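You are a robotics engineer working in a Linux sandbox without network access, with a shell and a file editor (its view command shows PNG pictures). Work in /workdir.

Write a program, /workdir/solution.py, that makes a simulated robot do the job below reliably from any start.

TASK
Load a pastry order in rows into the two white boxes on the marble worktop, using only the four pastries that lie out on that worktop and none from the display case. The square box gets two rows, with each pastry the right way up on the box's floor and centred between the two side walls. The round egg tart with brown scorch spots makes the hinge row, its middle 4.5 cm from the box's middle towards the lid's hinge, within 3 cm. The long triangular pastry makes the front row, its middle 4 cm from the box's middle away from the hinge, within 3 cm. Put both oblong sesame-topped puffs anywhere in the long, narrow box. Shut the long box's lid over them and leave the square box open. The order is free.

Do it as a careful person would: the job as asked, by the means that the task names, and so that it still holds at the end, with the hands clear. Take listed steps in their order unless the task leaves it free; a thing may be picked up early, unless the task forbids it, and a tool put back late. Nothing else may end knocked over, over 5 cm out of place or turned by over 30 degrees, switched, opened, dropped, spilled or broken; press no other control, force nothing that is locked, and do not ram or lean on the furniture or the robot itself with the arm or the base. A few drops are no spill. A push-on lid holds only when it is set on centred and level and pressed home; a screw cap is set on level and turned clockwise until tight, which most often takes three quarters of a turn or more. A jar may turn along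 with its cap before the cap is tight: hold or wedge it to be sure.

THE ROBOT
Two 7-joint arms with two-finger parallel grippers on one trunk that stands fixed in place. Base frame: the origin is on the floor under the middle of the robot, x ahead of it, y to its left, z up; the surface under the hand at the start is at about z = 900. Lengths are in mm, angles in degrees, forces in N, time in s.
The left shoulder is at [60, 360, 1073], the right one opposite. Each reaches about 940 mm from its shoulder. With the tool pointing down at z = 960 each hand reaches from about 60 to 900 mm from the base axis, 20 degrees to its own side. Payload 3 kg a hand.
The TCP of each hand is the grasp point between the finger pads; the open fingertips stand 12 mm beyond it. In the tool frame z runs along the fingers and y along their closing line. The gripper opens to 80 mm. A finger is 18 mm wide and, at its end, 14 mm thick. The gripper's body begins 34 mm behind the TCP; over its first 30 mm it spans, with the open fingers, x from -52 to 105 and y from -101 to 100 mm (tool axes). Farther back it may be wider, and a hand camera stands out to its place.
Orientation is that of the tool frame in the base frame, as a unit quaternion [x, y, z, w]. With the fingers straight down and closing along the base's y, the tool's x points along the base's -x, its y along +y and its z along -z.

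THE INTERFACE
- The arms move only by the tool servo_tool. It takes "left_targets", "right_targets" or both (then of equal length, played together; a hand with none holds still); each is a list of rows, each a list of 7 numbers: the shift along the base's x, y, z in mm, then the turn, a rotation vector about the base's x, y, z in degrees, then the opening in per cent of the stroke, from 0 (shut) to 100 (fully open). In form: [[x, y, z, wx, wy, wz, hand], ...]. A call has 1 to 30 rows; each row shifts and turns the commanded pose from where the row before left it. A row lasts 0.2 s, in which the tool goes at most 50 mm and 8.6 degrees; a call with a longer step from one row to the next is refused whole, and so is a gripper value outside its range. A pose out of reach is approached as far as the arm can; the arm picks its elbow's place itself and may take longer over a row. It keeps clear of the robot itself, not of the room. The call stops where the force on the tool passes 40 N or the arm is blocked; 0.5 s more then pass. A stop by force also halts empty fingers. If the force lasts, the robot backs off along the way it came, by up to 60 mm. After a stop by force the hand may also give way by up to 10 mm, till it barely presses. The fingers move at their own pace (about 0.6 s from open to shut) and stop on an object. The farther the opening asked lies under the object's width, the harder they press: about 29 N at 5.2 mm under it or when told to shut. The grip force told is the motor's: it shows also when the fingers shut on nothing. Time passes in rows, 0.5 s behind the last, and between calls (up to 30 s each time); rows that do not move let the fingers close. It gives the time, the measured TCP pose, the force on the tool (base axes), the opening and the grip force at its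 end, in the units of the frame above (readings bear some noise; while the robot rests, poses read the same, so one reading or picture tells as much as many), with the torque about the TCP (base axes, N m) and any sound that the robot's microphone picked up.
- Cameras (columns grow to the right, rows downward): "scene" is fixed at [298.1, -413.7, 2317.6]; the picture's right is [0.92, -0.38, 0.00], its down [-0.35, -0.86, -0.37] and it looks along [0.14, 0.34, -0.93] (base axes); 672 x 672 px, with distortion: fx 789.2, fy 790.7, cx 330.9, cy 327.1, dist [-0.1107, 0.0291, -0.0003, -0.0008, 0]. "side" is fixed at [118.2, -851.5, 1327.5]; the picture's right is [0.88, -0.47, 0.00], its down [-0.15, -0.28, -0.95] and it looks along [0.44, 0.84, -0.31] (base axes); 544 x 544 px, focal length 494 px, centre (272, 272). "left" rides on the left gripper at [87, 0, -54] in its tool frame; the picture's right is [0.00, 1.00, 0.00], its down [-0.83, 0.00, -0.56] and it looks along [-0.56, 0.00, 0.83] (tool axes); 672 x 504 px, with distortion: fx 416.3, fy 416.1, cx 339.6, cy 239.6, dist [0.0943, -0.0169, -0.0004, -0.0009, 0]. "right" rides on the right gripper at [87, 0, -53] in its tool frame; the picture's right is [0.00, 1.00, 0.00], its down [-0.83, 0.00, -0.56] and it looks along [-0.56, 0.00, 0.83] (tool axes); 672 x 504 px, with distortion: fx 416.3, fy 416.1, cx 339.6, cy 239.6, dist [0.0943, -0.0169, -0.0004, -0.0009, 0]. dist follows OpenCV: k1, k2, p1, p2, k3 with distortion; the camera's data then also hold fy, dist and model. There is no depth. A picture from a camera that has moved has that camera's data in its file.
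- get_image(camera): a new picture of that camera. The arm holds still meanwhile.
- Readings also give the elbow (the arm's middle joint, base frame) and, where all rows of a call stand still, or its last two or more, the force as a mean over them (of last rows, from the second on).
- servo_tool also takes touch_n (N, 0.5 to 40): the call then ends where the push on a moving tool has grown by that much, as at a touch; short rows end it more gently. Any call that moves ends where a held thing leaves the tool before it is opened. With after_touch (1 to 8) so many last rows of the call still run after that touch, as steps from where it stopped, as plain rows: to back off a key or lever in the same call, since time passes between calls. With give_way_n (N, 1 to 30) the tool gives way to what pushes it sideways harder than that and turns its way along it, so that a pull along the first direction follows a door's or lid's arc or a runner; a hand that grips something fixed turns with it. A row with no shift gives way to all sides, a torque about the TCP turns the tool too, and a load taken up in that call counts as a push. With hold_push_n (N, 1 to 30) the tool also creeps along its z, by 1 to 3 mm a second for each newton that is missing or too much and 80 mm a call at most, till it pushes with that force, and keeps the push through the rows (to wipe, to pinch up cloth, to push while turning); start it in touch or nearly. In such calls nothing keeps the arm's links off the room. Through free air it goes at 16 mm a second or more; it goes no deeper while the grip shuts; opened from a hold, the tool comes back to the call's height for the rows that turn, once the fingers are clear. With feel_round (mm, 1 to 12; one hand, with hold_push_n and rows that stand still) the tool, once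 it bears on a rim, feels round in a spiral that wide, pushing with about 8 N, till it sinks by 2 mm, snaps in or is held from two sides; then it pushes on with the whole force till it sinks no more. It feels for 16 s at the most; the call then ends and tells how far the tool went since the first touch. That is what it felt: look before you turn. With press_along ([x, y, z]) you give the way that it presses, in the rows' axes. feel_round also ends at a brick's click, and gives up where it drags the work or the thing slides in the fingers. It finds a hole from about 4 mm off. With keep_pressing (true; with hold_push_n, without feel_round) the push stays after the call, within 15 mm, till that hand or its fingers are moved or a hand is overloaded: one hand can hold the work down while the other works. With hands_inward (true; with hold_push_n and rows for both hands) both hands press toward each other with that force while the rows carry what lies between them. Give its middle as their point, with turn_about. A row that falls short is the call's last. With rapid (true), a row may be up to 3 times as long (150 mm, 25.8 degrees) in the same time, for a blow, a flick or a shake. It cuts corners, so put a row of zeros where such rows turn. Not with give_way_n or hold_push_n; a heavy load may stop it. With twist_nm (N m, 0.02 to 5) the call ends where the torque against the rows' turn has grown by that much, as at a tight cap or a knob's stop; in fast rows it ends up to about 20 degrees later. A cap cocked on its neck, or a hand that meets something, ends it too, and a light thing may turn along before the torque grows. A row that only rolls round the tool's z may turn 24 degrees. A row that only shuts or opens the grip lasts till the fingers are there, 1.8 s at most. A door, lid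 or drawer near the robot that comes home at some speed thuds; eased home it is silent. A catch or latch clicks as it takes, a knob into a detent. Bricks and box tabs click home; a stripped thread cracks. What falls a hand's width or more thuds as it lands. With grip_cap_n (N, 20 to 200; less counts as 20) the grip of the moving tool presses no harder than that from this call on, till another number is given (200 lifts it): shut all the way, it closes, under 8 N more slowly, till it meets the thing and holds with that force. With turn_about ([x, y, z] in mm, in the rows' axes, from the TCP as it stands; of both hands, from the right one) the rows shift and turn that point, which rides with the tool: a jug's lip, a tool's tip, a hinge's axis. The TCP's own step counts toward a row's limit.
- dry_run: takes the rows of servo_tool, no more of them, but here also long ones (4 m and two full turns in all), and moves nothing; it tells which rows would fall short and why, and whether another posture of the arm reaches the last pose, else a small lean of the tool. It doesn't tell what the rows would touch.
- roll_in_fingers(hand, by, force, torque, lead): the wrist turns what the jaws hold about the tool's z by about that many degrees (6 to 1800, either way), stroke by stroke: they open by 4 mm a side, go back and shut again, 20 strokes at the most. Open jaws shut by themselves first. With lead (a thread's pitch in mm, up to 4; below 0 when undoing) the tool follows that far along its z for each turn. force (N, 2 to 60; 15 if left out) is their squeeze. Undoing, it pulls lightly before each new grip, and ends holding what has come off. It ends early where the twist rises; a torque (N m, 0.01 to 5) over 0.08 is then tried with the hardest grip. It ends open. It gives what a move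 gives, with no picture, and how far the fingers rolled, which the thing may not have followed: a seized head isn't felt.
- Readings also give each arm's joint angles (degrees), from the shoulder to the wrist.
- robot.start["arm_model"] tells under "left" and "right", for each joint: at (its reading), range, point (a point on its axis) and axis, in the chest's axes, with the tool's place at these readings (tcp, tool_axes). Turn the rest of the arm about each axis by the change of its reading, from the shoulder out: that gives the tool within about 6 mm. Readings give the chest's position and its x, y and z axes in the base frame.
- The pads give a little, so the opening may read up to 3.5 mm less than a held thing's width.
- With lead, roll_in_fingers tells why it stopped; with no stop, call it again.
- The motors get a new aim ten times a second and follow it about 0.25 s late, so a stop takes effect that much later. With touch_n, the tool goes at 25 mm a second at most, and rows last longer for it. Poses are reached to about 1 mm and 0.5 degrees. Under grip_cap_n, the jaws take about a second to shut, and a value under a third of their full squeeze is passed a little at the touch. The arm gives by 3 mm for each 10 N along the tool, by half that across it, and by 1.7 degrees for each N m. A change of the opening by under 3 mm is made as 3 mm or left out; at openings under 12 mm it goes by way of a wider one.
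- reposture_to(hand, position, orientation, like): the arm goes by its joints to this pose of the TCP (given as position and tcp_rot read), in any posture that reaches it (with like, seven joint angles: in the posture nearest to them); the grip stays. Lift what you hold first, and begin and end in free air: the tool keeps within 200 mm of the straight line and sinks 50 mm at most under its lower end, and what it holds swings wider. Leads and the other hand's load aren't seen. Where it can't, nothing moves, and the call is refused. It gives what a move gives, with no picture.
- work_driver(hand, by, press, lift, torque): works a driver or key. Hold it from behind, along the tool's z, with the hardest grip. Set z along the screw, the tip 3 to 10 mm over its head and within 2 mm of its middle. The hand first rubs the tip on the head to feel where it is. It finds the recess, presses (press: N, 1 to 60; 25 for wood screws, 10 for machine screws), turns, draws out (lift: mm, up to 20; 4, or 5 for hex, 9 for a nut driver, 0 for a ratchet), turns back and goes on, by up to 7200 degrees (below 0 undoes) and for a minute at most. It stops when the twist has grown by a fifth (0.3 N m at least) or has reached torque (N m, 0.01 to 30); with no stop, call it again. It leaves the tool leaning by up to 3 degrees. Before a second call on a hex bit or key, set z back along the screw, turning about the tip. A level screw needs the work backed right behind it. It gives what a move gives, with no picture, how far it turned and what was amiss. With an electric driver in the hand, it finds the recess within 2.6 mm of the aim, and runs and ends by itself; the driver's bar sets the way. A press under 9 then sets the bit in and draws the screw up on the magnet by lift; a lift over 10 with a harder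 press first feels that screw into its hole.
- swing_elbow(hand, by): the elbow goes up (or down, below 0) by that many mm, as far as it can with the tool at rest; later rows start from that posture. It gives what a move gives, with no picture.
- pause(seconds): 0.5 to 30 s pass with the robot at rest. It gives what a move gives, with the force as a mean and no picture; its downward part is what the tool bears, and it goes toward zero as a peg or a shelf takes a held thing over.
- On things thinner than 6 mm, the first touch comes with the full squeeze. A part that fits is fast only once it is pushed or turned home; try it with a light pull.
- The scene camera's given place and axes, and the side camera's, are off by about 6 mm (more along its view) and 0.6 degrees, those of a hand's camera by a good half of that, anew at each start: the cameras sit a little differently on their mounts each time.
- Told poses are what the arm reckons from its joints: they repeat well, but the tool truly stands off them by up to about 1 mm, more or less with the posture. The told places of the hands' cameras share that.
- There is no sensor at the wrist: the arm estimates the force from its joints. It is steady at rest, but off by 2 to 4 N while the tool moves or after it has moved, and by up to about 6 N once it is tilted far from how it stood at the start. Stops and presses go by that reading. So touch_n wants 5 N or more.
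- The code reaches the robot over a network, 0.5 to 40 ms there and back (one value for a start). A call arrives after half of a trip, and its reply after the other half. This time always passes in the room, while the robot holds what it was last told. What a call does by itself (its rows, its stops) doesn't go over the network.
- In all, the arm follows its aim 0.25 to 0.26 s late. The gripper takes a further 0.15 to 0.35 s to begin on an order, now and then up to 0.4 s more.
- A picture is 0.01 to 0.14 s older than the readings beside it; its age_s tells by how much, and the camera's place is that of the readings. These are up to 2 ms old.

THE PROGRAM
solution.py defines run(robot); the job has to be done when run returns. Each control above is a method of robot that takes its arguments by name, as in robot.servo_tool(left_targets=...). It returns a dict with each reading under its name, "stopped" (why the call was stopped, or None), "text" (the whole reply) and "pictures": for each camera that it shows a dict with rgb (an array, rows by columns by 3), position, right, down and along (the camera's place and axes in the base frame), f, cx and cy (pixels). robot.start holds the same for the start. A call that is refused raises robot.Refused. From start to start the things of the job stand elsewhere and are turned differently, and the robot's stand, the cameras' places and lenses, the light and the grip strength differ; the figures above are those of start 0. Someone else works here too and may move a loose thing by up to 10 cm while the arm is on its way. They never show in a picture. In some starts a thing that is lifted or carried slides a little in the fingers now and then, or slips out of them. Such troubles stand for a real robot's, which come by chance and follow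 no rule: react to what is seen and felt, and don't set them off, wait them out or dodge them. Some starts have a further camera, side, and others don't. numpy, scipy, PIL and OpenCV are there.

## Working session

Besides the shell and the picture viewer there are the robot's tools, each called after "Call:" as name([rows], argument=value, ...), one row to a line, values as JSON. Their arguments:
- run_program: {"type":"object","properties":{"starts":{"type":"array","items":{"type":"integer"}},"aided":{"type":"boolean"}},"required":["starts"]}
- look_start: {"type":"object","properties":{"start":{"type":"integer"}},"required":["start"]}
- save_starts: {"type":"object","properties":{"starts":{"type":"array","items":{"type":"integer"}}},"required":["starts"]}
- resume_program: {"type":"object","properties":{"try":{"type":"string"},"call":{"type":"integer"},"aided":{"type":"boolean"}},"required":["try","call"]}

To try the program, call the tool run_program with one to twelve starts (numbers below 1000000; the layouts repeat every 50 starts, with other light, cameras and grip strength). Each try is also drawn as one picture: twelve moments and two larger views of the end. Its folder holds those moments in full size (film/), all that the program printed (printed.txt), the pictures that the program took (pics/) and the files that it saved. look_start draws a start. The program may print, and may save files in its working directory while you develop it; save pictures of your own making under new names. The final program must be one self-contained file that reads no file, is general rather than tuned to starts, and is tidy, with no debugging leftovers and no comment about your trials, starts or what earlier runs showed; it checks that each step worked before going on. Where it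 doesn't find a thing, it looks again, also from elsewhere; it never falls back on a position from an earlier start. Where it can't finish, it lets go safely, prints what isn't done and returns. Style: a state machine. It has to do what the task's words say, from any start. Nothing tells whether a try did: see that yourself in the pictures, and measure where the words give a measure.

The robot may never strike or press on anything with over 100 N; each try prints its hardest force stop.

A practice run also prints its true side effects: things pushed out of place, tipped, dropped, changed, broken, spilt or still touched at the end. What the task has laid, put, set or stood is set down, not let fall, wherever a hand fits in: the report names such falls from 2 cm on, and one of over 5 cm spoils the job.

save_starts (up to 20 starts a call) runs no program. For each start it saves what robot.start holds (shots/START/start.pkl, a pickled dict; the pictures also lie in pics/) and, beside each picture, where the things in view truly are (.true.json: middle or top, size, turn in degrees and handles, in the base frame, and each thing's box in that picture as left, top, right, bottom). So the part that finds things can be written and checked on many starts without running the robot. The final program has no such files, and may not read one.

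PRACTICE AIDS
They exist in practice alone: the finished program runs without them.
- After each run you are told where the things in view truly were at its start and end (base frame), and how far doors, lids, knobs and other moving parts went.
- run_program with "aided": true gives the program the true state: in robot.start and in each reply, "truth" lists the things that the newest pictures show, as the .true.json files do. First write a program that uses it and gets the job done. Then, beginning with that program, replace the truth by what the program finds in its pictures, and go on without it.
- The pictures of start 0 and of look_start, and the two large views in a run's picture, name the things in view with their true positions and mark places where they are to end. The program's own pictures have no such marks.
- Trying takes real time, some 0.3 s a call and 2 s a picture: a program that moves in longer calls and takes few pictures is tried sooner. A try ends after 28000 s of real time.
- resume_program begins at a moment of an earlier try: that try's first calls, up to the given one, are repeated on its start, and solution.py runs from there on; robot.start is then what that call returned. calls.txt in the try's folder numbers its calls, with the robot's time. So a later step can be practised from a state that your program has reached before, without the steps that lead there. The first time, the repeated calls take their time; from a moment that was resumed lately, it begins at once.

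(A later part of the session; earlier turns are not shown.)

```bash
cd /workdir && cat src/g_job.py
```

```text
def plan_shutting(top, arms):
    """An arm and the poses in which its fingertips sweep the long box's lid down from behind."""
    box, options = top.long, []
    sweep = [(box.lid, 16, 45), (box.lid, 16, 0)] + [(angle, 1.5, 0) for angle in np.linspace(box.lid, 0, 11)]
    tips = np.array([box.hinge + np.array([0, -LID_LEVER, off]) @ spin((1, 0, 0), angle) + [0, 8, 10 + rise]
                     for angle, off, rise in sweep])
    obstacles = top.obstacles(box)
    for arm, along, turn, lean in itertools.product(arms, (0, -25, 25, -55, 55), (90, -90), (0, -15, 15, 30)):
        first = arm.wound(np.r_[box.at(along, 0), box.place[2] + turn, lean * turn / 90, 0])
        poses = np.array([np.r_[tip, first[3:]] for tip in placed(tips + [along, 0, 0], box.place)])
        room = arm.clearance(poses, LID_GAP, obstacles)
        cost = tightness(room[:-2].min() - 4) + tightness(room.min() + 8) + abs(along) / 20 + abs(lean) / 10
        options.append((cost + arm.winding(first) ** 2 + norm(first[:3] - arm.shoulder) / 500, arm, poses))
    cost, arm, poses = min(options, key=lambda option: option[0])
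    if cost == np.inf:
        raise Trouble("no room for a hand behind the long box's lid")
    return arm, poses


# ---------------------------------------------------------------- the job

ORDER = (SESAME, SESAME, TRIANGLE, TART)
ROWS = {TART: 45.0, TRIANGLE: -42.0}
LID_LEVER, LID_GAP, LID_SHUT = 88.0, 34.0, 4


class State(Enum):
    SURVEY = auto()
    MEASURE = auto()
    CHOOSE = auto()
    APPROACH = auto()
    GRIP = auto()
    SLIDE = auto()
    CARRY = auto()
    SET_DOWN = auto()
    PUT_BACK = auto()
    RELEASE = auto()
    LOCATE = auto()
    SHUT = auto()
    CHECK = auto()
    RECOVER = auto()
    FINISH = auto()
    END = auto()


PATIENCE = {State.SURVEY: 5, State.CHOOSE: 40, State.CHECK: 4, State.RECOVER: 8}


class Job:
    """The state machine. Each state is a method that does one step, checks it and names the next state."""

    def __init__(self, robot):
        self.robot, self.top = robot, Worktop()
        self.arms = [Arm(robot, hand) for hand in HANDS]
        self.views, self.visits = [], Counter()
        self.move = self.load = self.failed = None
        self.box_in_doubt = False

    def run(self):
        state = State.SURVEY
        while state is not State.END:
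            self.visits[state] += 1
            if self.visits[state] > PATIENCE.get(state, math.inf):
                state = State.FINISH
            try:
                state = getattr(self, state.name.lower())()
            except (Trouble, ValueError, self.robot.Refused) as trouble:
                print(f"{state.name}: {trouble}")
                self.failed, state = state, State.END if state is State.FINISH else State.RECOVER

    # ------------------------------------------------------------ moving

    def park(self, arm):
        if norm(arm.aim - arm.lookout(45)) > 20:
            if self.top.pastries:
                self.travel(arm, arm.lookout(45), alone=False)
            else:
                arm.swing(arm.lookout(45))

    def travel(self, arm, goal, alone=True):
        for other in self.arms:
            if alone and other is not arm:
                self.park(other)
        obstacles = self.top.obstacles(self.load and self.move.pastry)
        way = [arm.aim, *self.top.route(arm, goal, obstacles, self.load)]
        arm.swing(*between(way, 150, 90)[1:])

    def withdraw(self):
        """Set down what is held right where the hand is, and take both hands up out of the way."""
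        if self.load:
            arm, self.load = self.move.pick.arm, None
            with suppress(self.robot.Refused):
                arm.lower(at_height(arm.aim, self.move.pick.pose[2] + FLOOR), GENTLE)
                arm.jaws(self.move.grip.release)
            self.move.pastry.expect(np.r_[arm.tcp[:2], self.move.pastry.place[2]])
        for arm in self.arms:
            with suppress(Trouble, self.robot.Refused):
                if arm.tcp[2] < TABLE + 65:
                    arm.jaws(min(arm.asked + 10, OPEN))
                    arm.follow(way_out(arm.aim)[2], GENTLE, 2 * TOUCH)
                self.park(arm)

    def setback(self, state):
        """Note that the move failed, so that the next plan prefers another hold."""
        self.move.pastry.failures[self.move.pick.arm, self.move.pick.hold] += 1
        return state

    # ------------------------------------------------------------ looking

    def inspect(self, points, distances, views, lowest=TABLE):
        arm, pose = self.top.viewpoint(self.arms, points, distances, views, lowest)
        self.travel(arm, pose)
        arm.jaws(OPEN)
        return arm.look()

    def go_round(self, box, distances, lowest=TABLE):
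        views = []
        for _ in range(3):
            views.append(self.inspect(placed(box.wire(0, 15)[0], box.place), distances, views, lowest))
        return views

    def measure_box(self, box, distances, lowest=TABLE):
        """Update a box's place from new views all round it. Gives the views."""
        views = self.go_round(box, distances, lowest)
        place, rating = box.fit(views, box.place, self.top.others(box))
        if rating < 0.35:
            place, rating = box.search(views, box.place - 250, box.place + 250, self.top.others(box))
        if rating < 0.25:
            raise Trouble(f"the {box.name} is not in sight")
        self.top.move_box(box, place)
        return views

    def confirm_box(self, box, view):
        """Refine a box's place from one close view. Tells whether it stands about where it was thought to."""
        place, rating = box.fit([view], box.place, self.top.others(box), blurs=(2.0, 0.8), pull=0.003)
        if rating > 0.24:
            self.top.move_box(box, place)
        return rating > 0.24

    def sight(self, pastry, view, within, least=0.35):
        """Update the pastry's place from a view. Tells whether it was there to be seen."""
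        others = [p.place for p in self.top.pastries if p is not pastry]
        fits = [(*s.fit(pastry.shape, pastry.place, within), s.weight) for s in silhouettes(view, self.top.boxes)]
        fits = [fit for fit in fits if fit[1] > least and all(math.dist(fit[0][:2], other[:2]) > 30 for other in others)]
        if fits:
            place, _, weight = max(fits, key=lambda fit: fit[1])
            pastry.see(place, weight)
        return bool(fits)

    def take_stock(self):
        """Find the pastries and the clutter in the views; what lies under the shut lid stays as it is."""
        covered = [p for p in self.top.pastries if self.lid_is_shut() and p.shape is SESAME]
        self.top.pastries = covered + find_pastries(self.views, self.top.boxes, ORDER[len(covered):])
        self.top.chart(self.views)

    def holds_well(self, view):
        return self.load.track(view, self.top) and self.load.tilt < 14 and self.load.origin @ -self.load.level < 32

    # ------------------------------------------------------------ progress

    def box_for(self, pastry):
        return self.top.long if pastry.shape is SESAME else self.top.square

    def inside(self, pastry):
        return self.box_for(pastry).covers(pastry.foot, -15)

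    def packed(self, pastry, within=None):
        if pastry.shape is SESAME:
            return self.inside(pastry)
        off = math.dist(pastry.place[:2], self.top.square.at(0, ROWS[pastry.shape])[:2])
        return off < (within or (18 if pastry.shape is TART else 11))

    def lid_is_shut(self):
        return self.top.long.lid <= LID_SHUT

    def plan(self, pastries):
        """The next move for any of some pastries of one kind, or None."""
        planners = [Planner(self.top, self.arms, pastry) for pastry in pastries]
        nudges = (planner.nudge(self.top.square.at(0, ROWS[planner.shape])) for planner in planners if self.inside(planner.pastry))
        return (next(filter(None, nudges), None)
                or min(filter(None, map(Planner.direct, planners)), key=lambda m: m.pick.cost + m.put.cost, default=None)
                or next(filter(None, map(Planner.staging, planners)), None))

    # ------------------------------------------------------------ states

    def survey(self):
        """Look over the whole worktop from high up with both hands' cameras."""
        views, turn = {}, 7 * (self.visits[State.SURVEY] - 1)
        for arm in self.arms:
            self.park(arm)
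            arm.jaws(OPEN)
        for arm in self.arms:
            views[arm] = arm.pan([arm.lookout(angle + turn) for angle in (-35, -5, 25, 55, 80 - turn)])
            if not arm.mount.any():
                arm.mount[0] = camera_shift(views[arm][:3])
        places = np.array([p.place[:2] for p in find_pastries(sum(views.values(), []), (), ORDER) + self.top.pastries])
        if len(places) == 0:
            raise Trouble("no pastry in sight")
        for arm in self.arms:
            poses = [arm.lookout(angle + turn, from_behind=True) for angle in (-35, -10, 15, 40, 65)]
            views[arm] += arm.pan([pose for pose in poses if norm(places - pose[:2]).min() < 300])
            arm.mount[1] += camera_turn(views[arm])
        self.views = sum(views.values(), [])
        for i, box in enumerate(self.top.boxes[:1 if self.lid_is_shut() else 2]):
            place, _ = box.search(self.views, places.min(0) - 250, places.max(0) + 350, self.top.boxes[:i])
            if place is None:
                raise Trouble(f"the {box.name} is not in sight")
            box.place = place
        self.take_stock()
        return State.MEASURE

    def measure(self):
        """Take a closer look at the open boxes, and count the pastries."""
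        for box in self.top.boxes[:1 if self.lid_is_shut() else 2]:
            self.views += self.measure_box(box, (300, 380), lowest=TABLE + 250)
        self.take_stock()
        return State.CHOOSE if len(self.top.pastries) == len(ORDER) or self.visits[State.SURVEY] > 2 else State.SURVEY

    def choose(self):
        """Plan the next step: the puffs, the lid over them, the front row, and then the hinge row."""
        puffs = sum(pastry.shape is SESAME and self.packed(pastry) for pastry in self.top.pastries)
        if puffs == ORDER.count(SESAME) and not self.lid_is_shut() and self.visits[State.SHUT] < 3:
            return State.SHUT
        for shape in dict.fromkeys(ORDER):
            self.move = self.plan([p for p in self.top.pastries
                                   if p.shape is shape and not self.packed(p) and sum(p.failures.values()) < 8])
            if self.move:
                return State.APPROACH
        return State.CHECK

    def approach(self):
        """Come down over the pastry in stages, each time looking whether it is where the hand is going."""
        move, arm, stage = self.move, self.move.pick.arm, 2
        planner = Planner(self.top, self.arms, move.pastry)
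        self.travel(arm, way_out(move.pick.pose)[stage])
        arm.jaws(move.grip.wide)
        for _ in range(8):
            before = move.pick.pose
            seen = self.sight(move.pastry, arm.look(), *((110, 0.35) if stage == 2 else (20, 0.22)))
            pick = seen and planner.pick(arm, move.grip, move.pick.hold, near=before)
            if not pick or norm(pick.pose - before) > (25 if stage == 2 else 8):
                arm.go(way_out(before)[2], BRISK)
                return self.setback(State.CHOOSE if seen else State.LOCATE)
            move.pick = pick
            stage -= norm(pick.pose - before) < 3 * stage
            arm.go(way_out(pick.pose)[max(stage, 1)], BRISK)
            if stage == 0:
                return State.GRIP if move.grip.means is Means.LIFT else State.SLIDE
        raise Trouble(f"the {move.pastry.shape.name} does not stay in one place")

    def grip(self):
        """Centre the pastry between the fingers, take hold of it and note how it looks there."""
        move, arm, pastry = self.move, self.move.pick.arm, self.move.pastry
        if not arm.lower(move.pick.pose, GENTLE):
            return self.setback(State.RELEASE)
        arm.jaws(move.grip.snug)
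        seated = arm.wedge(move.grip.holding + pastry.oversize)
        if not seated or arm.pinch() < 0.6:
            pastry.oversize = np.clip(pastry.oversize + (-2 if seated else 1), -6, 3)
            return self.setback(State.RELEASE)
        across = heading(arm.pose[3] + 90)
        foot = np.r_[pastry.place[:2], floor_at(pastry.place, self.top.boxes)]
        self.load = Load(pastry.shape, foot + across * ((arm.tcp - foot) @ across), pastry.place[2], arm.look())
        return State.CARRY

    def slide(self):
        """Push the pastry along, or draw it with the fingertips resting lightly on its top."""
        move, arm = self.move, self.move.pick.arm
        if move.grip.means is Means.DRAG:
            ready = arm.lower(shifted(move.pick.pose, 11 * UP), GENTLE) and arm.bear_down(2.5, 18)
        else:
            ready = arm.lower(move.pick.pose, GENTLE)
        if not ready or not arm.lower(at_height(move.put.pose, arm.aim[2]), GENTLE):
            return self.setback(State.RELEASE)
        move.pastry.expect(move.put.place)
        arm.go(shifted(arm.aim, -move.grip.run_up(move.put.place)), GENTLE)
        return State.RELEASE

    def carry(self):
        """Lift the pastry, see that it comes along, and take it to over its new place."""
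        move, arm = self.move, self.move.pick.arm
        for pose in (shifted(move.pick.pose, 16 * UP), way_out(move.pick.pose)[2]):
            arm.go(pose, GENTLE * 1.5)
            if not self.holds_well(arm.look()):
                return State.PUT_BACK
        self.travel(arm, way_out(move.put.pose, move.boxed)[2])
        return State.SET_DOWN

    def set_down(self):
        """Lower the pastry in two stages, allowing for where the box stands and how the fingers hold it now."""
        move, arm, box = self.move, self.move.pick.arm, self.box_for(self.move.pastry)
        move.pastry.expect(move.put.place)
        for rise in (30, 0):
            view = arm.look()
            if not self.holds_well(view):
                return State.PUT_BACK
            # One close view may show too little of a box; it is doubted only until it has been measured anew.
            moved = rise and move.boxed and not self.confirm_box(box, view) and not move.pastry.failures
            pose = self.load.pose_for(move.pastry.place, floor_at(move.put.place, self.top.boxes), move.put.pose)
            arm.go(at_height(pose, arm.aim[2]), GENTLE)
            if moved or not arm.lower(shifted(pose, rise * UP), GENTLE):
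                self.box_in_doubt = move.boxed
                return State.PUT_BACK
        return State.RELEASE

    def put_back(self):
        """Bring a pastry that cannot be set down well back to where it was taken from."""
        move, arm = self.move, self.move.pick.arm
        if arm.pinch() < 0.33:
            return self.setback(State.RELEASE)
        if math.dist(arm.tcp[:2], move.pick.pose[:2]) > 5:
            arm.go(at_height(arm.aim, max(arm.aim[2], way_out(move.put.pose, move.boxed)[2, 2])), GENTLE)
            self.travel(arm, way_out(move.pick.pose)[1])
        arm.lower(shifted(move.pick.pose, 4 * UP), GENTLE / 2)
        move.pastry.expect(move.pick.place)
        return self.setback(State.RELEASE)

    def release(self):
        """Open the fingers and rise clear of the pastry."""
        move, arm = self.move, self.move.pick.arm
        arm.jaws(move.grip.release)
        self.load = None
        if arm.tcp[2] < TABLE + 65:
            for pose in way_out(arm.aim, self.inside(move.pastry))[1:]:
                arm.go(pose, BRISK)
        return State.LOCATE

    def locate(self):
        """See where the pastry lies now, from up to three sides, and whether its box has stayed put."""
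        pastry, box, views = self.move.pastry, self.box_for(self.move.pastry), []
        if self.box_in_doubt:
            self.box_in_doubt = False
            self.measure_box(box, (260, 320))
        for distances in ((200, 260), (300, 380), (300, 380)):
            views.append(self.inspect(pastry.skin, distances, views))
            if self.inside(pastry) and len(views) == 1 and not self.confirm_box(box, views[0]):
                self.measure_box(box, (260, 320))
            if self.sight(pastry, views[-1], 130):
                return State.CHOOSE
        return State.SURVEY

    def shut(self):
        """Sweep the long box's lid down with the fingertips, and see how far it went."""
        box = self.top.long
        if self.visits[State.SHUT] == 1:
            self.measure_box(box, (220, 280))
        arm, poses = plan_shutting(self.top, self.arms)
        self.travel(arm, poses[0])
        arm.jaws(LID_GAP)
        for pose, speed in zip(poses[1:], [GENTLE] * (len(poses) - 2) + [8]):
            if arm.follow(pose, speed, TOUCH + 3 * self.visits[State.SHUT]):
                break
        arm.go(shifted(arm.aim, 50 * UP), BRISK)
        angle = box.lid_angle(self.go_round(box, (220, 280)))
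        box.lid = box.lid if angle is None else angle
        return State.CHOOSE

    def check(self):
        """Measure both rows in the square box once more."""
        rows = [p for p in self.top.pastries if p.shape in ROWS and self.packed(p)]
        views = self.measure_box(self.top.square, (260, 320))
        for pastry in rows:
            clearest = sorted(views, key=lambda view: self.top.hides(pastry.skin, view.eye).mean())
            if not any(self.sight(pastry, view, 60) for view in clearest):
                return State.SURVEY
        return State.FINISH if all(map(self.packed, rows)) else State.CHOOSE

    def recover(self):
        """After a fault, put back what is held, clear the hands and look at everything afresh."""
        if self.load and self.failed is not State.PUT_BACK:
            return State.PUT_BACK
        self.withdraw()
        return State.SURVEY

    def finish(self):
        self.withdraw()
        undone = Counter(ORDER) - Counter(p.shape for p in self.top.pastries if self.packed(p, within=28))
        for shape, count in undone.items():
            print(f"Not done: {count} {shape.name} not in its place.")
        if not self.lid_is_shut():
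            print("Not done: the long box's lid is not shut.")
        return State.END


def run(robot):
    Job(robot).run()
```

```bash
cd /workdir && cat src/c_box.py src/d_pastry.py
```

```text
# ---------------------------------------------------------------- boxes

class Box:
    """A card box with a hinged lid. In its own frame x runs along the hinge and y towards it."""

    def __init__(self, name, length, depth, height, lid):
        self.name, self.lid = name, lid
        self.half_length, self.half_depth, self.height = length / 2, depth / 2, height
        self.hinge = np.array([0, depth / 2, height + 1.0])
        self.place = None

    def at(self, x, y, z=0.0):
        return placed(np.array([[x, y, z]], float), self.place)[0]

    def local(self, points, place=None):
        x, y, yaw = self.place if place is None else place
        return (points - np.array([x, y, TABLE])) @ spin(UP, yaw)

    def panels(self, lid):
        """The four walls, the lid and its tuck flap, each as a corner and two sides."""
        x, y = np.array([self.half_length, 0, 0]), np.array([0, self.half_depth, 0])
        feet = [-x - y, x - y, x + y, y - x, -x - y]
        walls = [(a, b - a, UP * self.height) for a, b in zip(feet, feet[1:])]
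        out, inward = np.array([[0, -1, 0], [0, 0, -1]]) @ spin((1, 0, 0), lid)
        wide, narrow, depth = x + [4, 0, 0], x - [5, 0, 0], 2 * self.half_depth
        return walls + [(self.hinge - wide, 2 * wide, out * (depth + 4.5)),
                        (self.hinge - narrow + out * (depth - 3), 2 * narrow, inward * 20)]

    def skin(self, panels):
        """Points all over the panels, closer together along their edges."""
        points = []
        for corner, a, b in panels:
            points += [dotted([corner, corner + b, corner + a + b, corner + a], 6)[0], corner + b, corner + a + b]
            points += list(dotted([corner, corner + a], 12)[0][:, None] + dotted([0 * b, b], 12)[0])
        return placed(np.vstack(points), self.place)

    def covers(self, points, margin):
        """Which of the points lie over the box's floor, widened by a margin."""
        return (abs(self.local(points)[..., :2]) < np.add([self.half_length, self.half_depth], margin)).all(-1)

    def hides(self, points, eye, place=None):
        """Which of the points the box hides from the eye."""
        points, eye = self.local(points, place), self.local(eye, place)
        rays, hidden = eye - points, np.zeros(len(points), bool)
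        for corner, a, b in self.panels(self.lid):
            normal = np.cross(a, b)
            t = (corner - points) @ normal / (rays @ normal + 1e-9)
            hit = points + rays * t[:, None] - corner
            inside = (abs(hit @ a / (a @ a) - 0.5) < 0.5) & (abs(hit @ b / (b @ b) - 0.5) < 0.5)
            hidden |= inside & (t * norm(rays) > 3) & (t < 1)
        return hidden

    def wire(self, lid, spacing):
        """Points on the box's edges, their directions, and how surely each shows in a picture."""
        lines = []
        for i, (o, a, b) in enumerate(self.panels(lid)):
            lines += [([o, o + b, o + a + b, o + a], 1.0)] if i > 3 else [([o + b, o + a + b], 1.0), ([o + a, o, o + b], 0.3)]
        parts = [(*dotted(line, spacing), weight) for line, weight in lines]
        return (np.vstack([p for p, _, _ in parts]), np.vstack([d for _, d, _ in parts]),
                np.concatenate([[w] * len(p) for p, _, w in parts]))

    def rater(self, views, place, blur, others):
        """A function that tells, from 0 to 1, how well places near this one match the views."""
        points, ways, weights = self.wire(self.lid, 5 + 2 * blur)
        world = placed(points, place)
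        masks, count = [], 0.04 * len(views) * weights.sum()
        for view in views:
            seen = view.shows(view.free, world) & ~view.shows(view.baked, world)
            for hidden in [self.hides(world, view.eye, place)] + [o.hides(world, view.eye) for o in others]:
                seen &= ~hidden
            count += weights[seen].sum()
            masks.append(seen & view.shows(view.pale, world))

        def rate(places):
            total = np.zeros(len(places))
            for view, seen in zip(views, masks):
                if seen.any():
                    _, across, along = view.edge(placed(points[seen], places), ways[seen] @ spin(UP, -places[:, 2]), blur)
                    total += edge_worth(across, along) @ weights[seen]
            return total / count
        return rate

    def fit(self, views, near, others=(), blurs=(4.0, 2.0, 0.8), pull=0.0):
        """The best matching place near a given one, which may pull on it, and its rating."""
        place = near
        for blur in blurs:
            rate = self.rater(views, place, blur, others)
            place, rating = climb(lambda places: rate(places) - pull * norm((places - near) * [1, 1, 2]) ** 2,
                                  place, np.array([0.8, 0.8, 0.4]) * blur, 3)
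        return place, rating

    def lid_angle(self, views):
        """The angle at which the views agree on the lid's print, or None if they do not show it."""
        prints = []
        for view in views:
            red, _, blue = view.tint
            prints.append((soften(red - blue, 6) - soften(red - blue, 18)) * view.free)
        shares = np.array(list(itertools.product(np.linspace(0.03, 0.97, 50), repeat=2)))
        matches = []
        for angle in range(-6, 70):
            corner, *sides = self.panels(angle)[4]
            points = placed(corner + shares @ sides, self.place)
            seen = [sample(image, view.pixel(points)) for image, view in zip(prints, views)]
            matches.append((np.mean([a @ b / (norm(a) * norm(b) + 1) for a, b in itertools.combinations(seen, 2)]), angle))
        match, angle = max(matches)
        return max(angle, 0) if match > 0.4 else None

    def search(self, views, low, high, others=(), pitch=3.0):
        """The best matching place between two corners of the worktop, and its rating."""
        rim = level_grid(low, high, pitch, self.height)
        slopes = [np.array(view.edge(rim, heading(0), 1.5)[1:], np.float32) for view in views]
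        crosses = [np.array(view.edge(rim, heading(90), 1.5)[1:], np.float32) for view in views]
        seen = [view.shows(view.free & view.pale, rim) for view in views]
        count = np.sum([view.shows(view.free, rim) for view in views], axis=0, dtype=np.float32) + 0.7

        def lines(yaw, half_length, half_apart):
            cos, sin, _ = heading(yaw).astype(np.float32)
            worth = sum(edge_worth(*(a * cos + b * sin)) * s for a, b, s in zip(slopes, crosses, seen)) / count
            size = math.ceil(math.hypot(half_length, half_apart) / pitch) + 2
            u, v = np.moveaxis((np.dstack(np.meshgrid(*[np.arange(-size, size + 1)] * 2)) * pitch) @ [[cos, -sin], [sin, cos]], -1, 0)
            kernel = np.float32((abs(u) < half_length) * np.exp(-((abs(v) - half_apart) / 3.5) ** 2))
            return [cv2.filter2D(worth, -1, kernel * half / kernel.sum()) for half in (v > 0, v < 0)]

        peaks = []
        for yaw in range(0, 180, 4):
            sides = lines(yaw, self.half_length, self.half_depth) + lines(yaw + 90, self.half_depth, self.half_length)
            match = np.sqrt(np.maximum(sides, 0)).sum(0)
            rows, columns = np.nonzero((match == cv2.dilate(match, np.ones((9, 9)))) & (match > 0.6 * match.max()))
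            peaks += [(match[r, c], *rim[r, c, :2], yaw) for r, c in zip(rows, columns)]
        starts = []
        for _, *place in sorted(peaks, reverse=True)[:300]:
            if len(starts) < 10 and all(math.dist(place[:2], s[:2]) > 12 or abs(wrap(place[2] - s[2], 180)) > 9 for s in starts):
                starts.append(place)
        fits = [self.fit(views, np.add(s, [0, 0, turn]), others, (2.0, 0.8)) for s in starts for turn in (0, 180)]
        return max(fits, key=lambda fit: fit[1], default=(None, 0.0))


def floor_at(place, boxes):
    """The level on which a thing at this place lies."""
    return TABLE + FLOOR * any(box.covers(np.r_[place[:2], TABLE], 0) for box in boxes)


def edge_worth(across, along):
    """From 0 to 1: how much a change in brightness looks like an edge along the expected line."""
    step = np.maximum(abs(across) - 1.5 * abs(along) - 0.01, 0)
    return step / (step + 0.08)


# ---------------------------------------------------------------- pastries

class Shape:
    """A kind of pastry: a rounded polygon from above, drawn in by some mm at each height."""

    SPAN, SCALE = 130, 3

    def __init__(self, name, corners, rounding, profile, symmetry):
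        self.name, self.symmetry = name, symmetry
        self.levels, self.insets = np.array(profile, float).T
        core = np.zeros((2 * self.SPAN * self.SCALE,) * 2, np.uint8)
        cv2.fillPoly(core, [np.round(np.add(corners, self.SPAN) * self.SCALE).astype(np.int32)], 1)
        inside, outside = (cv2.distanceTransform(m, cv2.DIST_L2, cv2.DIST_MASK_PRECISE) for m in (core, 1 - core))
        self.nearness = self.SPAN + rounding + (np.maximum(inside - 1, 0) - outside) / self.SCALE
        rim = outlines((self.nearness > self.SPAN).astype(np.uint8))[0]
        self.outline = rim[::3 * self.SCALE, 0] / self.SCALE - self.SPAN
        self.girth = norm(self.outline - np.roll(self.outline, 1, axis=0)).sum()
        self.size = np.array([*np.ptp(self.outline, axis=0), self.levels[-1]])
        self.skin = np.vstack([np.c_[ring, np.full(len(ring), z)] for z, inset in profile for ring in
                               [outlines((self.nearness > self.SPAN + inset).astype(np.uint8))[0][::7 * self.SCALE, 0]
                                / self.SCALE - self.SPAN]])

    def beyond(self, points):
        """How far points (x, y) in the pastry's frame lie outside its outline."""
        return self.SPAN - sample(self.nearness, (points + self.SPAN) * self.SCALE)

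    def distance(self, points):
        """Roughly how far points (x, y, z) in the pastry's frame lie outside it."""
        z, half = points[..., 2], self.size[2] / 2
        return np.maximum(self.beyond(points[..., :2]) + np.interp(z, self.levels, self.insets), abs(z - half) - half)

    def misses(self, eye, rays, origins, axes):
        """By how much each ray passes the pastry, for each of its poses; below 0 it goes through."""
        eyes, rays = (eye - origins)[:, None] @ axes, rays @ axes
        reach = (self.levels - eyes[..., 2:]) / np.minimum(rays[..., 2:], -1e-3)
        points = eyes[..., None, :2] + rays[..., None, :2] * reach[..., None]
        return (self.beyond(points) + self.insets).min(-1)


SESAME = Shape("sesame puff", [(-28, -7), (28, -7), (28, 7), (-28, 7)], 16.8,
               [(3, 1.8), (9, 0), (15, 0), (21, 0.4), (26, 3), (30, 7.5), (34, 13.5), (38, 20)], 180)
TART = Shape("egg tart", [(0, 0)], 36.2, [(3, 13), (18, 4.5), (22, 0.5), (26, 0), (29, 2), (31, 4)], 15)
TRIANGLE = Shape("triangular pastry", [(-72, -31), (0, -33.5), (73, -31.5), (12, 19), (-2, 31.5), (-7, 32), (-19, 21)], 5.2,
                 [(3, 0.5), (8, 0), (13, 0), (18, 3), (23, 6), (28, 11), (32, 17), (36, 26)], 360)


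class Silhouette:
    """The outline of a golden patch in a view, as rays, less the parts where something covers it."""

    def __init__(self, view, contour, boxes, level=TABLE + 18):
        pixels = contour[::max(1, len(contour) // 90), 0].astype(float)
        spots = view.ground(pixels, level)
        runs = (np.roll(spots, 2, axis=0) - np.roll(spots, -2, axis=0)) / 4
        clear = np.ones(len(pixels), bool)
        for step in ((4, 0), (-4, 0), (0, 4), (0, -4)):
            clear &= sample(view.free, pixels + step) > 0
            for box in boxes:
                clear &= ~box.hides(view.ground(pixels + step, level), view.eye)
        self.eye, self.spots, self.lengths = view.eye, spots, norm(runs[clear])
        self.rays = spots[clear] - view.eye
        # The far side is only the horizon of the pastry's top, so it tells less about its place.
        outward = spots[clear] - spots.mean(0)
        slant = np.maximum((outward * self.rays).sum(1) / (norm(outward) * (view.eye[2] - level) + 1), 0)
        self.blur = 1.3 + 1.5 * norm(spots.mean(0) - view.eye) / view.focal[0] + 1.5 * np.minimum(slant, 3)
        normals = np.cross(runs[clear], UP)[:, :2]
        self.weight = normals.T / ((self.lengths + 0.01) * self.blur ** 4) @ normals + 1e-3 * np.eye(2)
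        self.floor = floor_at(spots.mean(0), boxes)
        self.area = cv2.contourArea(spots[:, :2].astype(np.float32))

    def rate(self, shape, origins, axes, slack=1.0):
        """For each pose, the share of the shape's outline that this one follows."""
        miss, blur = shape.misses(self.eye, self.rays, origins, axes), self.blur * slack
        worth = 1.5 * np.exp(-(miss / blur) ** 2 / 2) - np.where(miss > 3 * blur, 0.15 * (miss < 30), 0.5)
        return worth @ self.lengths / shape.girth

    def fit(self, shape, near=None, within=np.inf):
        """The place (x, y, yaw) on the worktop at which the shape matches best, and its rating."""
        def rate(places, slack):
            return self.rate(shape, places * [1, 1, 0] + self.floor * UP, spin(UP, places[:, 2]), slack)

        low, high = self.spots.min(0), self.spots.max(0)
        seeds = np.array(list(itertools.product(np.arange(low[0], high[0], 9), np.arange(low[1], high[1], 9),
                                                range(0, shape.symmetry, 15))))
        if near is not None:
            seeds = seeds[norm(seeds[:, :2] - near[:2]) < within]
        if len(seeds) == 0 or len(self.rays) < 10:
            return None, 0.0
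        place, _ = climb(lambda p: rate(p, 2), seeds[rate(seeds, 3).argmax()], [3, 3, 5], 2)
        return climb(lambda p: rate(p, 1), place, [1, 1, 1.5], 4)


def silhouettes(view, boxes):
    found = [Silhouette(view, contour, boxes) for contour in outlines(view.baked) if len(contour) > 40]
    return [s for s in found if 700 < s.area < 25000 and np.ptp(s.spots, axis=0).max() < 320]


class Pastry:
    def __init__(self, shape, place):
        self.shape, self.failures, self.oversize = shape, Counter(), 0
        self.expect(place)

    def expect(self, place):
        self.place, self.weight = place, np.zeros((2, 2))

    def see(self, place, weight):
        """Take in a sighting; earlier ones still count if they agree with it."""
        shift = (place - self.place)[:2]
        self.weight = weight + 0.7 * self.weight * (norm(shift) < 8)
        turn = 0 if self.shape is TART else wrap(place[2] - self.place[2], self.shape.symmetry)
        self.place = self.place + np.r_[np.linalg.solve(self.weight, weight @ shift), turn]

    @property
    def foot(self):
        return np.r_[self.place[:2], TABLE]

    @property
    def skin(self):
        return placed(self.shape.skin, self.place)


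def find_pastries(views, boxes, wanted):
    """The wanted pastries that the views agree on; views agree only on what lies on the worktop."""
    sightings = [(shape, *s.fit(shape), s.weight) for view in views for s in silhouettes(view, boxes)
                 for shape in dict.fromkeys(wanted)]
    sightings = sorted((s for s in sightings if s[2] > 0.3), key=lambda s: s[2])
    rated = []
    for shape, place, rating, _ in sightings:
        same = [(p, r, w) for s, p, r, w in sightings if s is shape and math.dist(p[:2], place[:2]) < 15]
        if rating > (0.5 if len(same) > 1 else 0.7):
            pastry = Pastry(shape, place)
            for other, _, weight in same:
                pastry.see(other, weight)
            rated.append((rating + sum(r ** 3 for _, r, _ in same), pastry))
    found, wanted = [], list(wanted)
    for _, pastry in sorted(rated, key=lambda r: -r[0]):
        if pastry.shape in wanted and all(norm((p.skin - pastry.foot)[:, :2]).min() > 15
                                          and norm(p.foot - pastry.foot) > 35 for p in found):
            wanted.remove(pastry.shape)
            found.append(pastry)
    return found
```

```bash
cd /workdir; ls dev; cat dev/mk; cat dev/g5.py
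```

```text
cam.py
env.py
g1.py
g2.py
g3.py
g4.py
g5.py
kin.py
layouts.py
lg
lint.py
list.py
logs.py
m1.png
m2.png
mk
mont.py
ortho.py
pad.py
plans.py
quiet.py
rep.py
see.py
sub.py
t_align.py
t_chart.py
t_confirm.py
t_sight.py
t_track.py
tune.py
tune2.py
wrap.py
x1.py
x10.py
x2.py
x3.py
x4.py
x5.py
x6.py
x7.py
x8.py
x9.py
xf.py
xlib.py
#!/bin/sh
# usage: dev/mk ["python overrides"]  -> solution.py with dev wrapper ; dev/mk final -> clean
cd /workdir
if [ "$1" = final ]; then cat src/*.py > solution.py; else cat src/*.py dev/wrap.py > solution.py; printf 'QUICK=USE_TRUTH=False\nEXTRA_LOOKS=()\n%s\n' "$1" >> solution.py; fi
python dev/lint.py; cd /tmp && python -c "exec(open('/workdir/solution.py').read())" && echo built
QUICK=True
def _run(robot):
    job=Job(robot);job.survey();top=job.top
    global print
    loud=print;print=lambda *a,**k:None
    def T(arm,p):
        arm.look();return _true(p.shape,p.place)
    try:
      for p in top.pastries[2:][::-1]:
        arm=job.arms[0];first=True;home=p.place.copy()
        if p.shape is TART: p.place[2]=top.pastries[-1].place[2]
        for mode,gap,pitch,par in MODES[p.shape]:
            for k in range(1+first):
                if k or not first:
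                    t=T(arm,p);p.place=np.r_[t[:2],p.place[2]+wrap(t[2]-p.place[2],360)*(p.shape is not TART)]
                side=1 if (home-p.place)[:2]@heading(p.place[2])[:2]>10 else -1
                if mode=='top': g=Grip(0,-8*(p.shape is TRIANGLE),90,0,0,0,0,(56,))
                if mode=='cage': g=Grip(0,par,90,0,0,0,0,(17,))
                if mode=='corner': g=Grip(side*par,-26+(56-par)*0.36,-side*20,0,0,0,0,(15,))
                pose=arm.wound(g.pose(p.place,900+g.heights[0],0,(pitch,0)))
                if first and k==0: job.travel(arm,at_height(pose,1000))
            first=False
            if t[4]>20: loud('tipped');break
            arm.asked=gap;arm.follow(at_height(pose,962),100);arm.follow(pose,40);arm.wait(0.6);o=[]
            if mode=='top':
                f0=arm.support
                for _ in range(22):
                    arm.servo([[0,0,-1,0,0,0]]);arm.aim=shifted(arm.aim,-UP)
                    if arm.support-f0>0.7: o.append(f'{arm.aim[2]-900:.0f}:{arm.support-f0:.1f}')
                    if arm.support-f0>par: break
            if mode=='corner':
                for q in range(44,13,-3):
                    arm.jaws(q,1.5)
                    if arm.squeeze>0.3:
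                        s=arm.pinch();o.append(f'{q}:{s:.1f}')
                        if s>0.9: break
            t0=T(arm,p);r=arm.follow(shifted(arm.aim,50*side*heading(p.place[2])),25);t=T(arm,p)
            o.append(f'| F {arm.support:.1f} sq {arm.squeeze} {(r or "")[:50]}')
            if mode=='corner': arm.jaws(50)
            arm.follow(at_height(arm.aim,962),60);t=T(arm,p);d=np.r_[(t-t0)[:2],0]@spin(UP,p.place[2])
            loud(p.shape.name[:3],mode,gap,pitch,par,side,':',*o,f"moved {d[0]*side:.0f},{d[1]:.0f} turn {wrap(t[2]-t0[2]):.0f} tilt {t[4]:.0f}")
        arm.go(at_height(arm.aim,1000),90)
    finally: print=loud
MODES={TRIANGLE:[('cage',80,0,14),('cage',80,0,14),('top',14,0,2.5),('top',14,0,2.5),('top',24,0,2.5),('top',24,-20,2.5),('top',40,0,2.5),('top',40,-20,2.5),('corner',50,0,56),('corner',50,0,56),('corner',50,0,62),('corner',50,0,50)],
TART:[('top',30,0,2.5),('top',30,0,2.5),('top',56,0,2.5),('top',56,-20,2.5)]}
```

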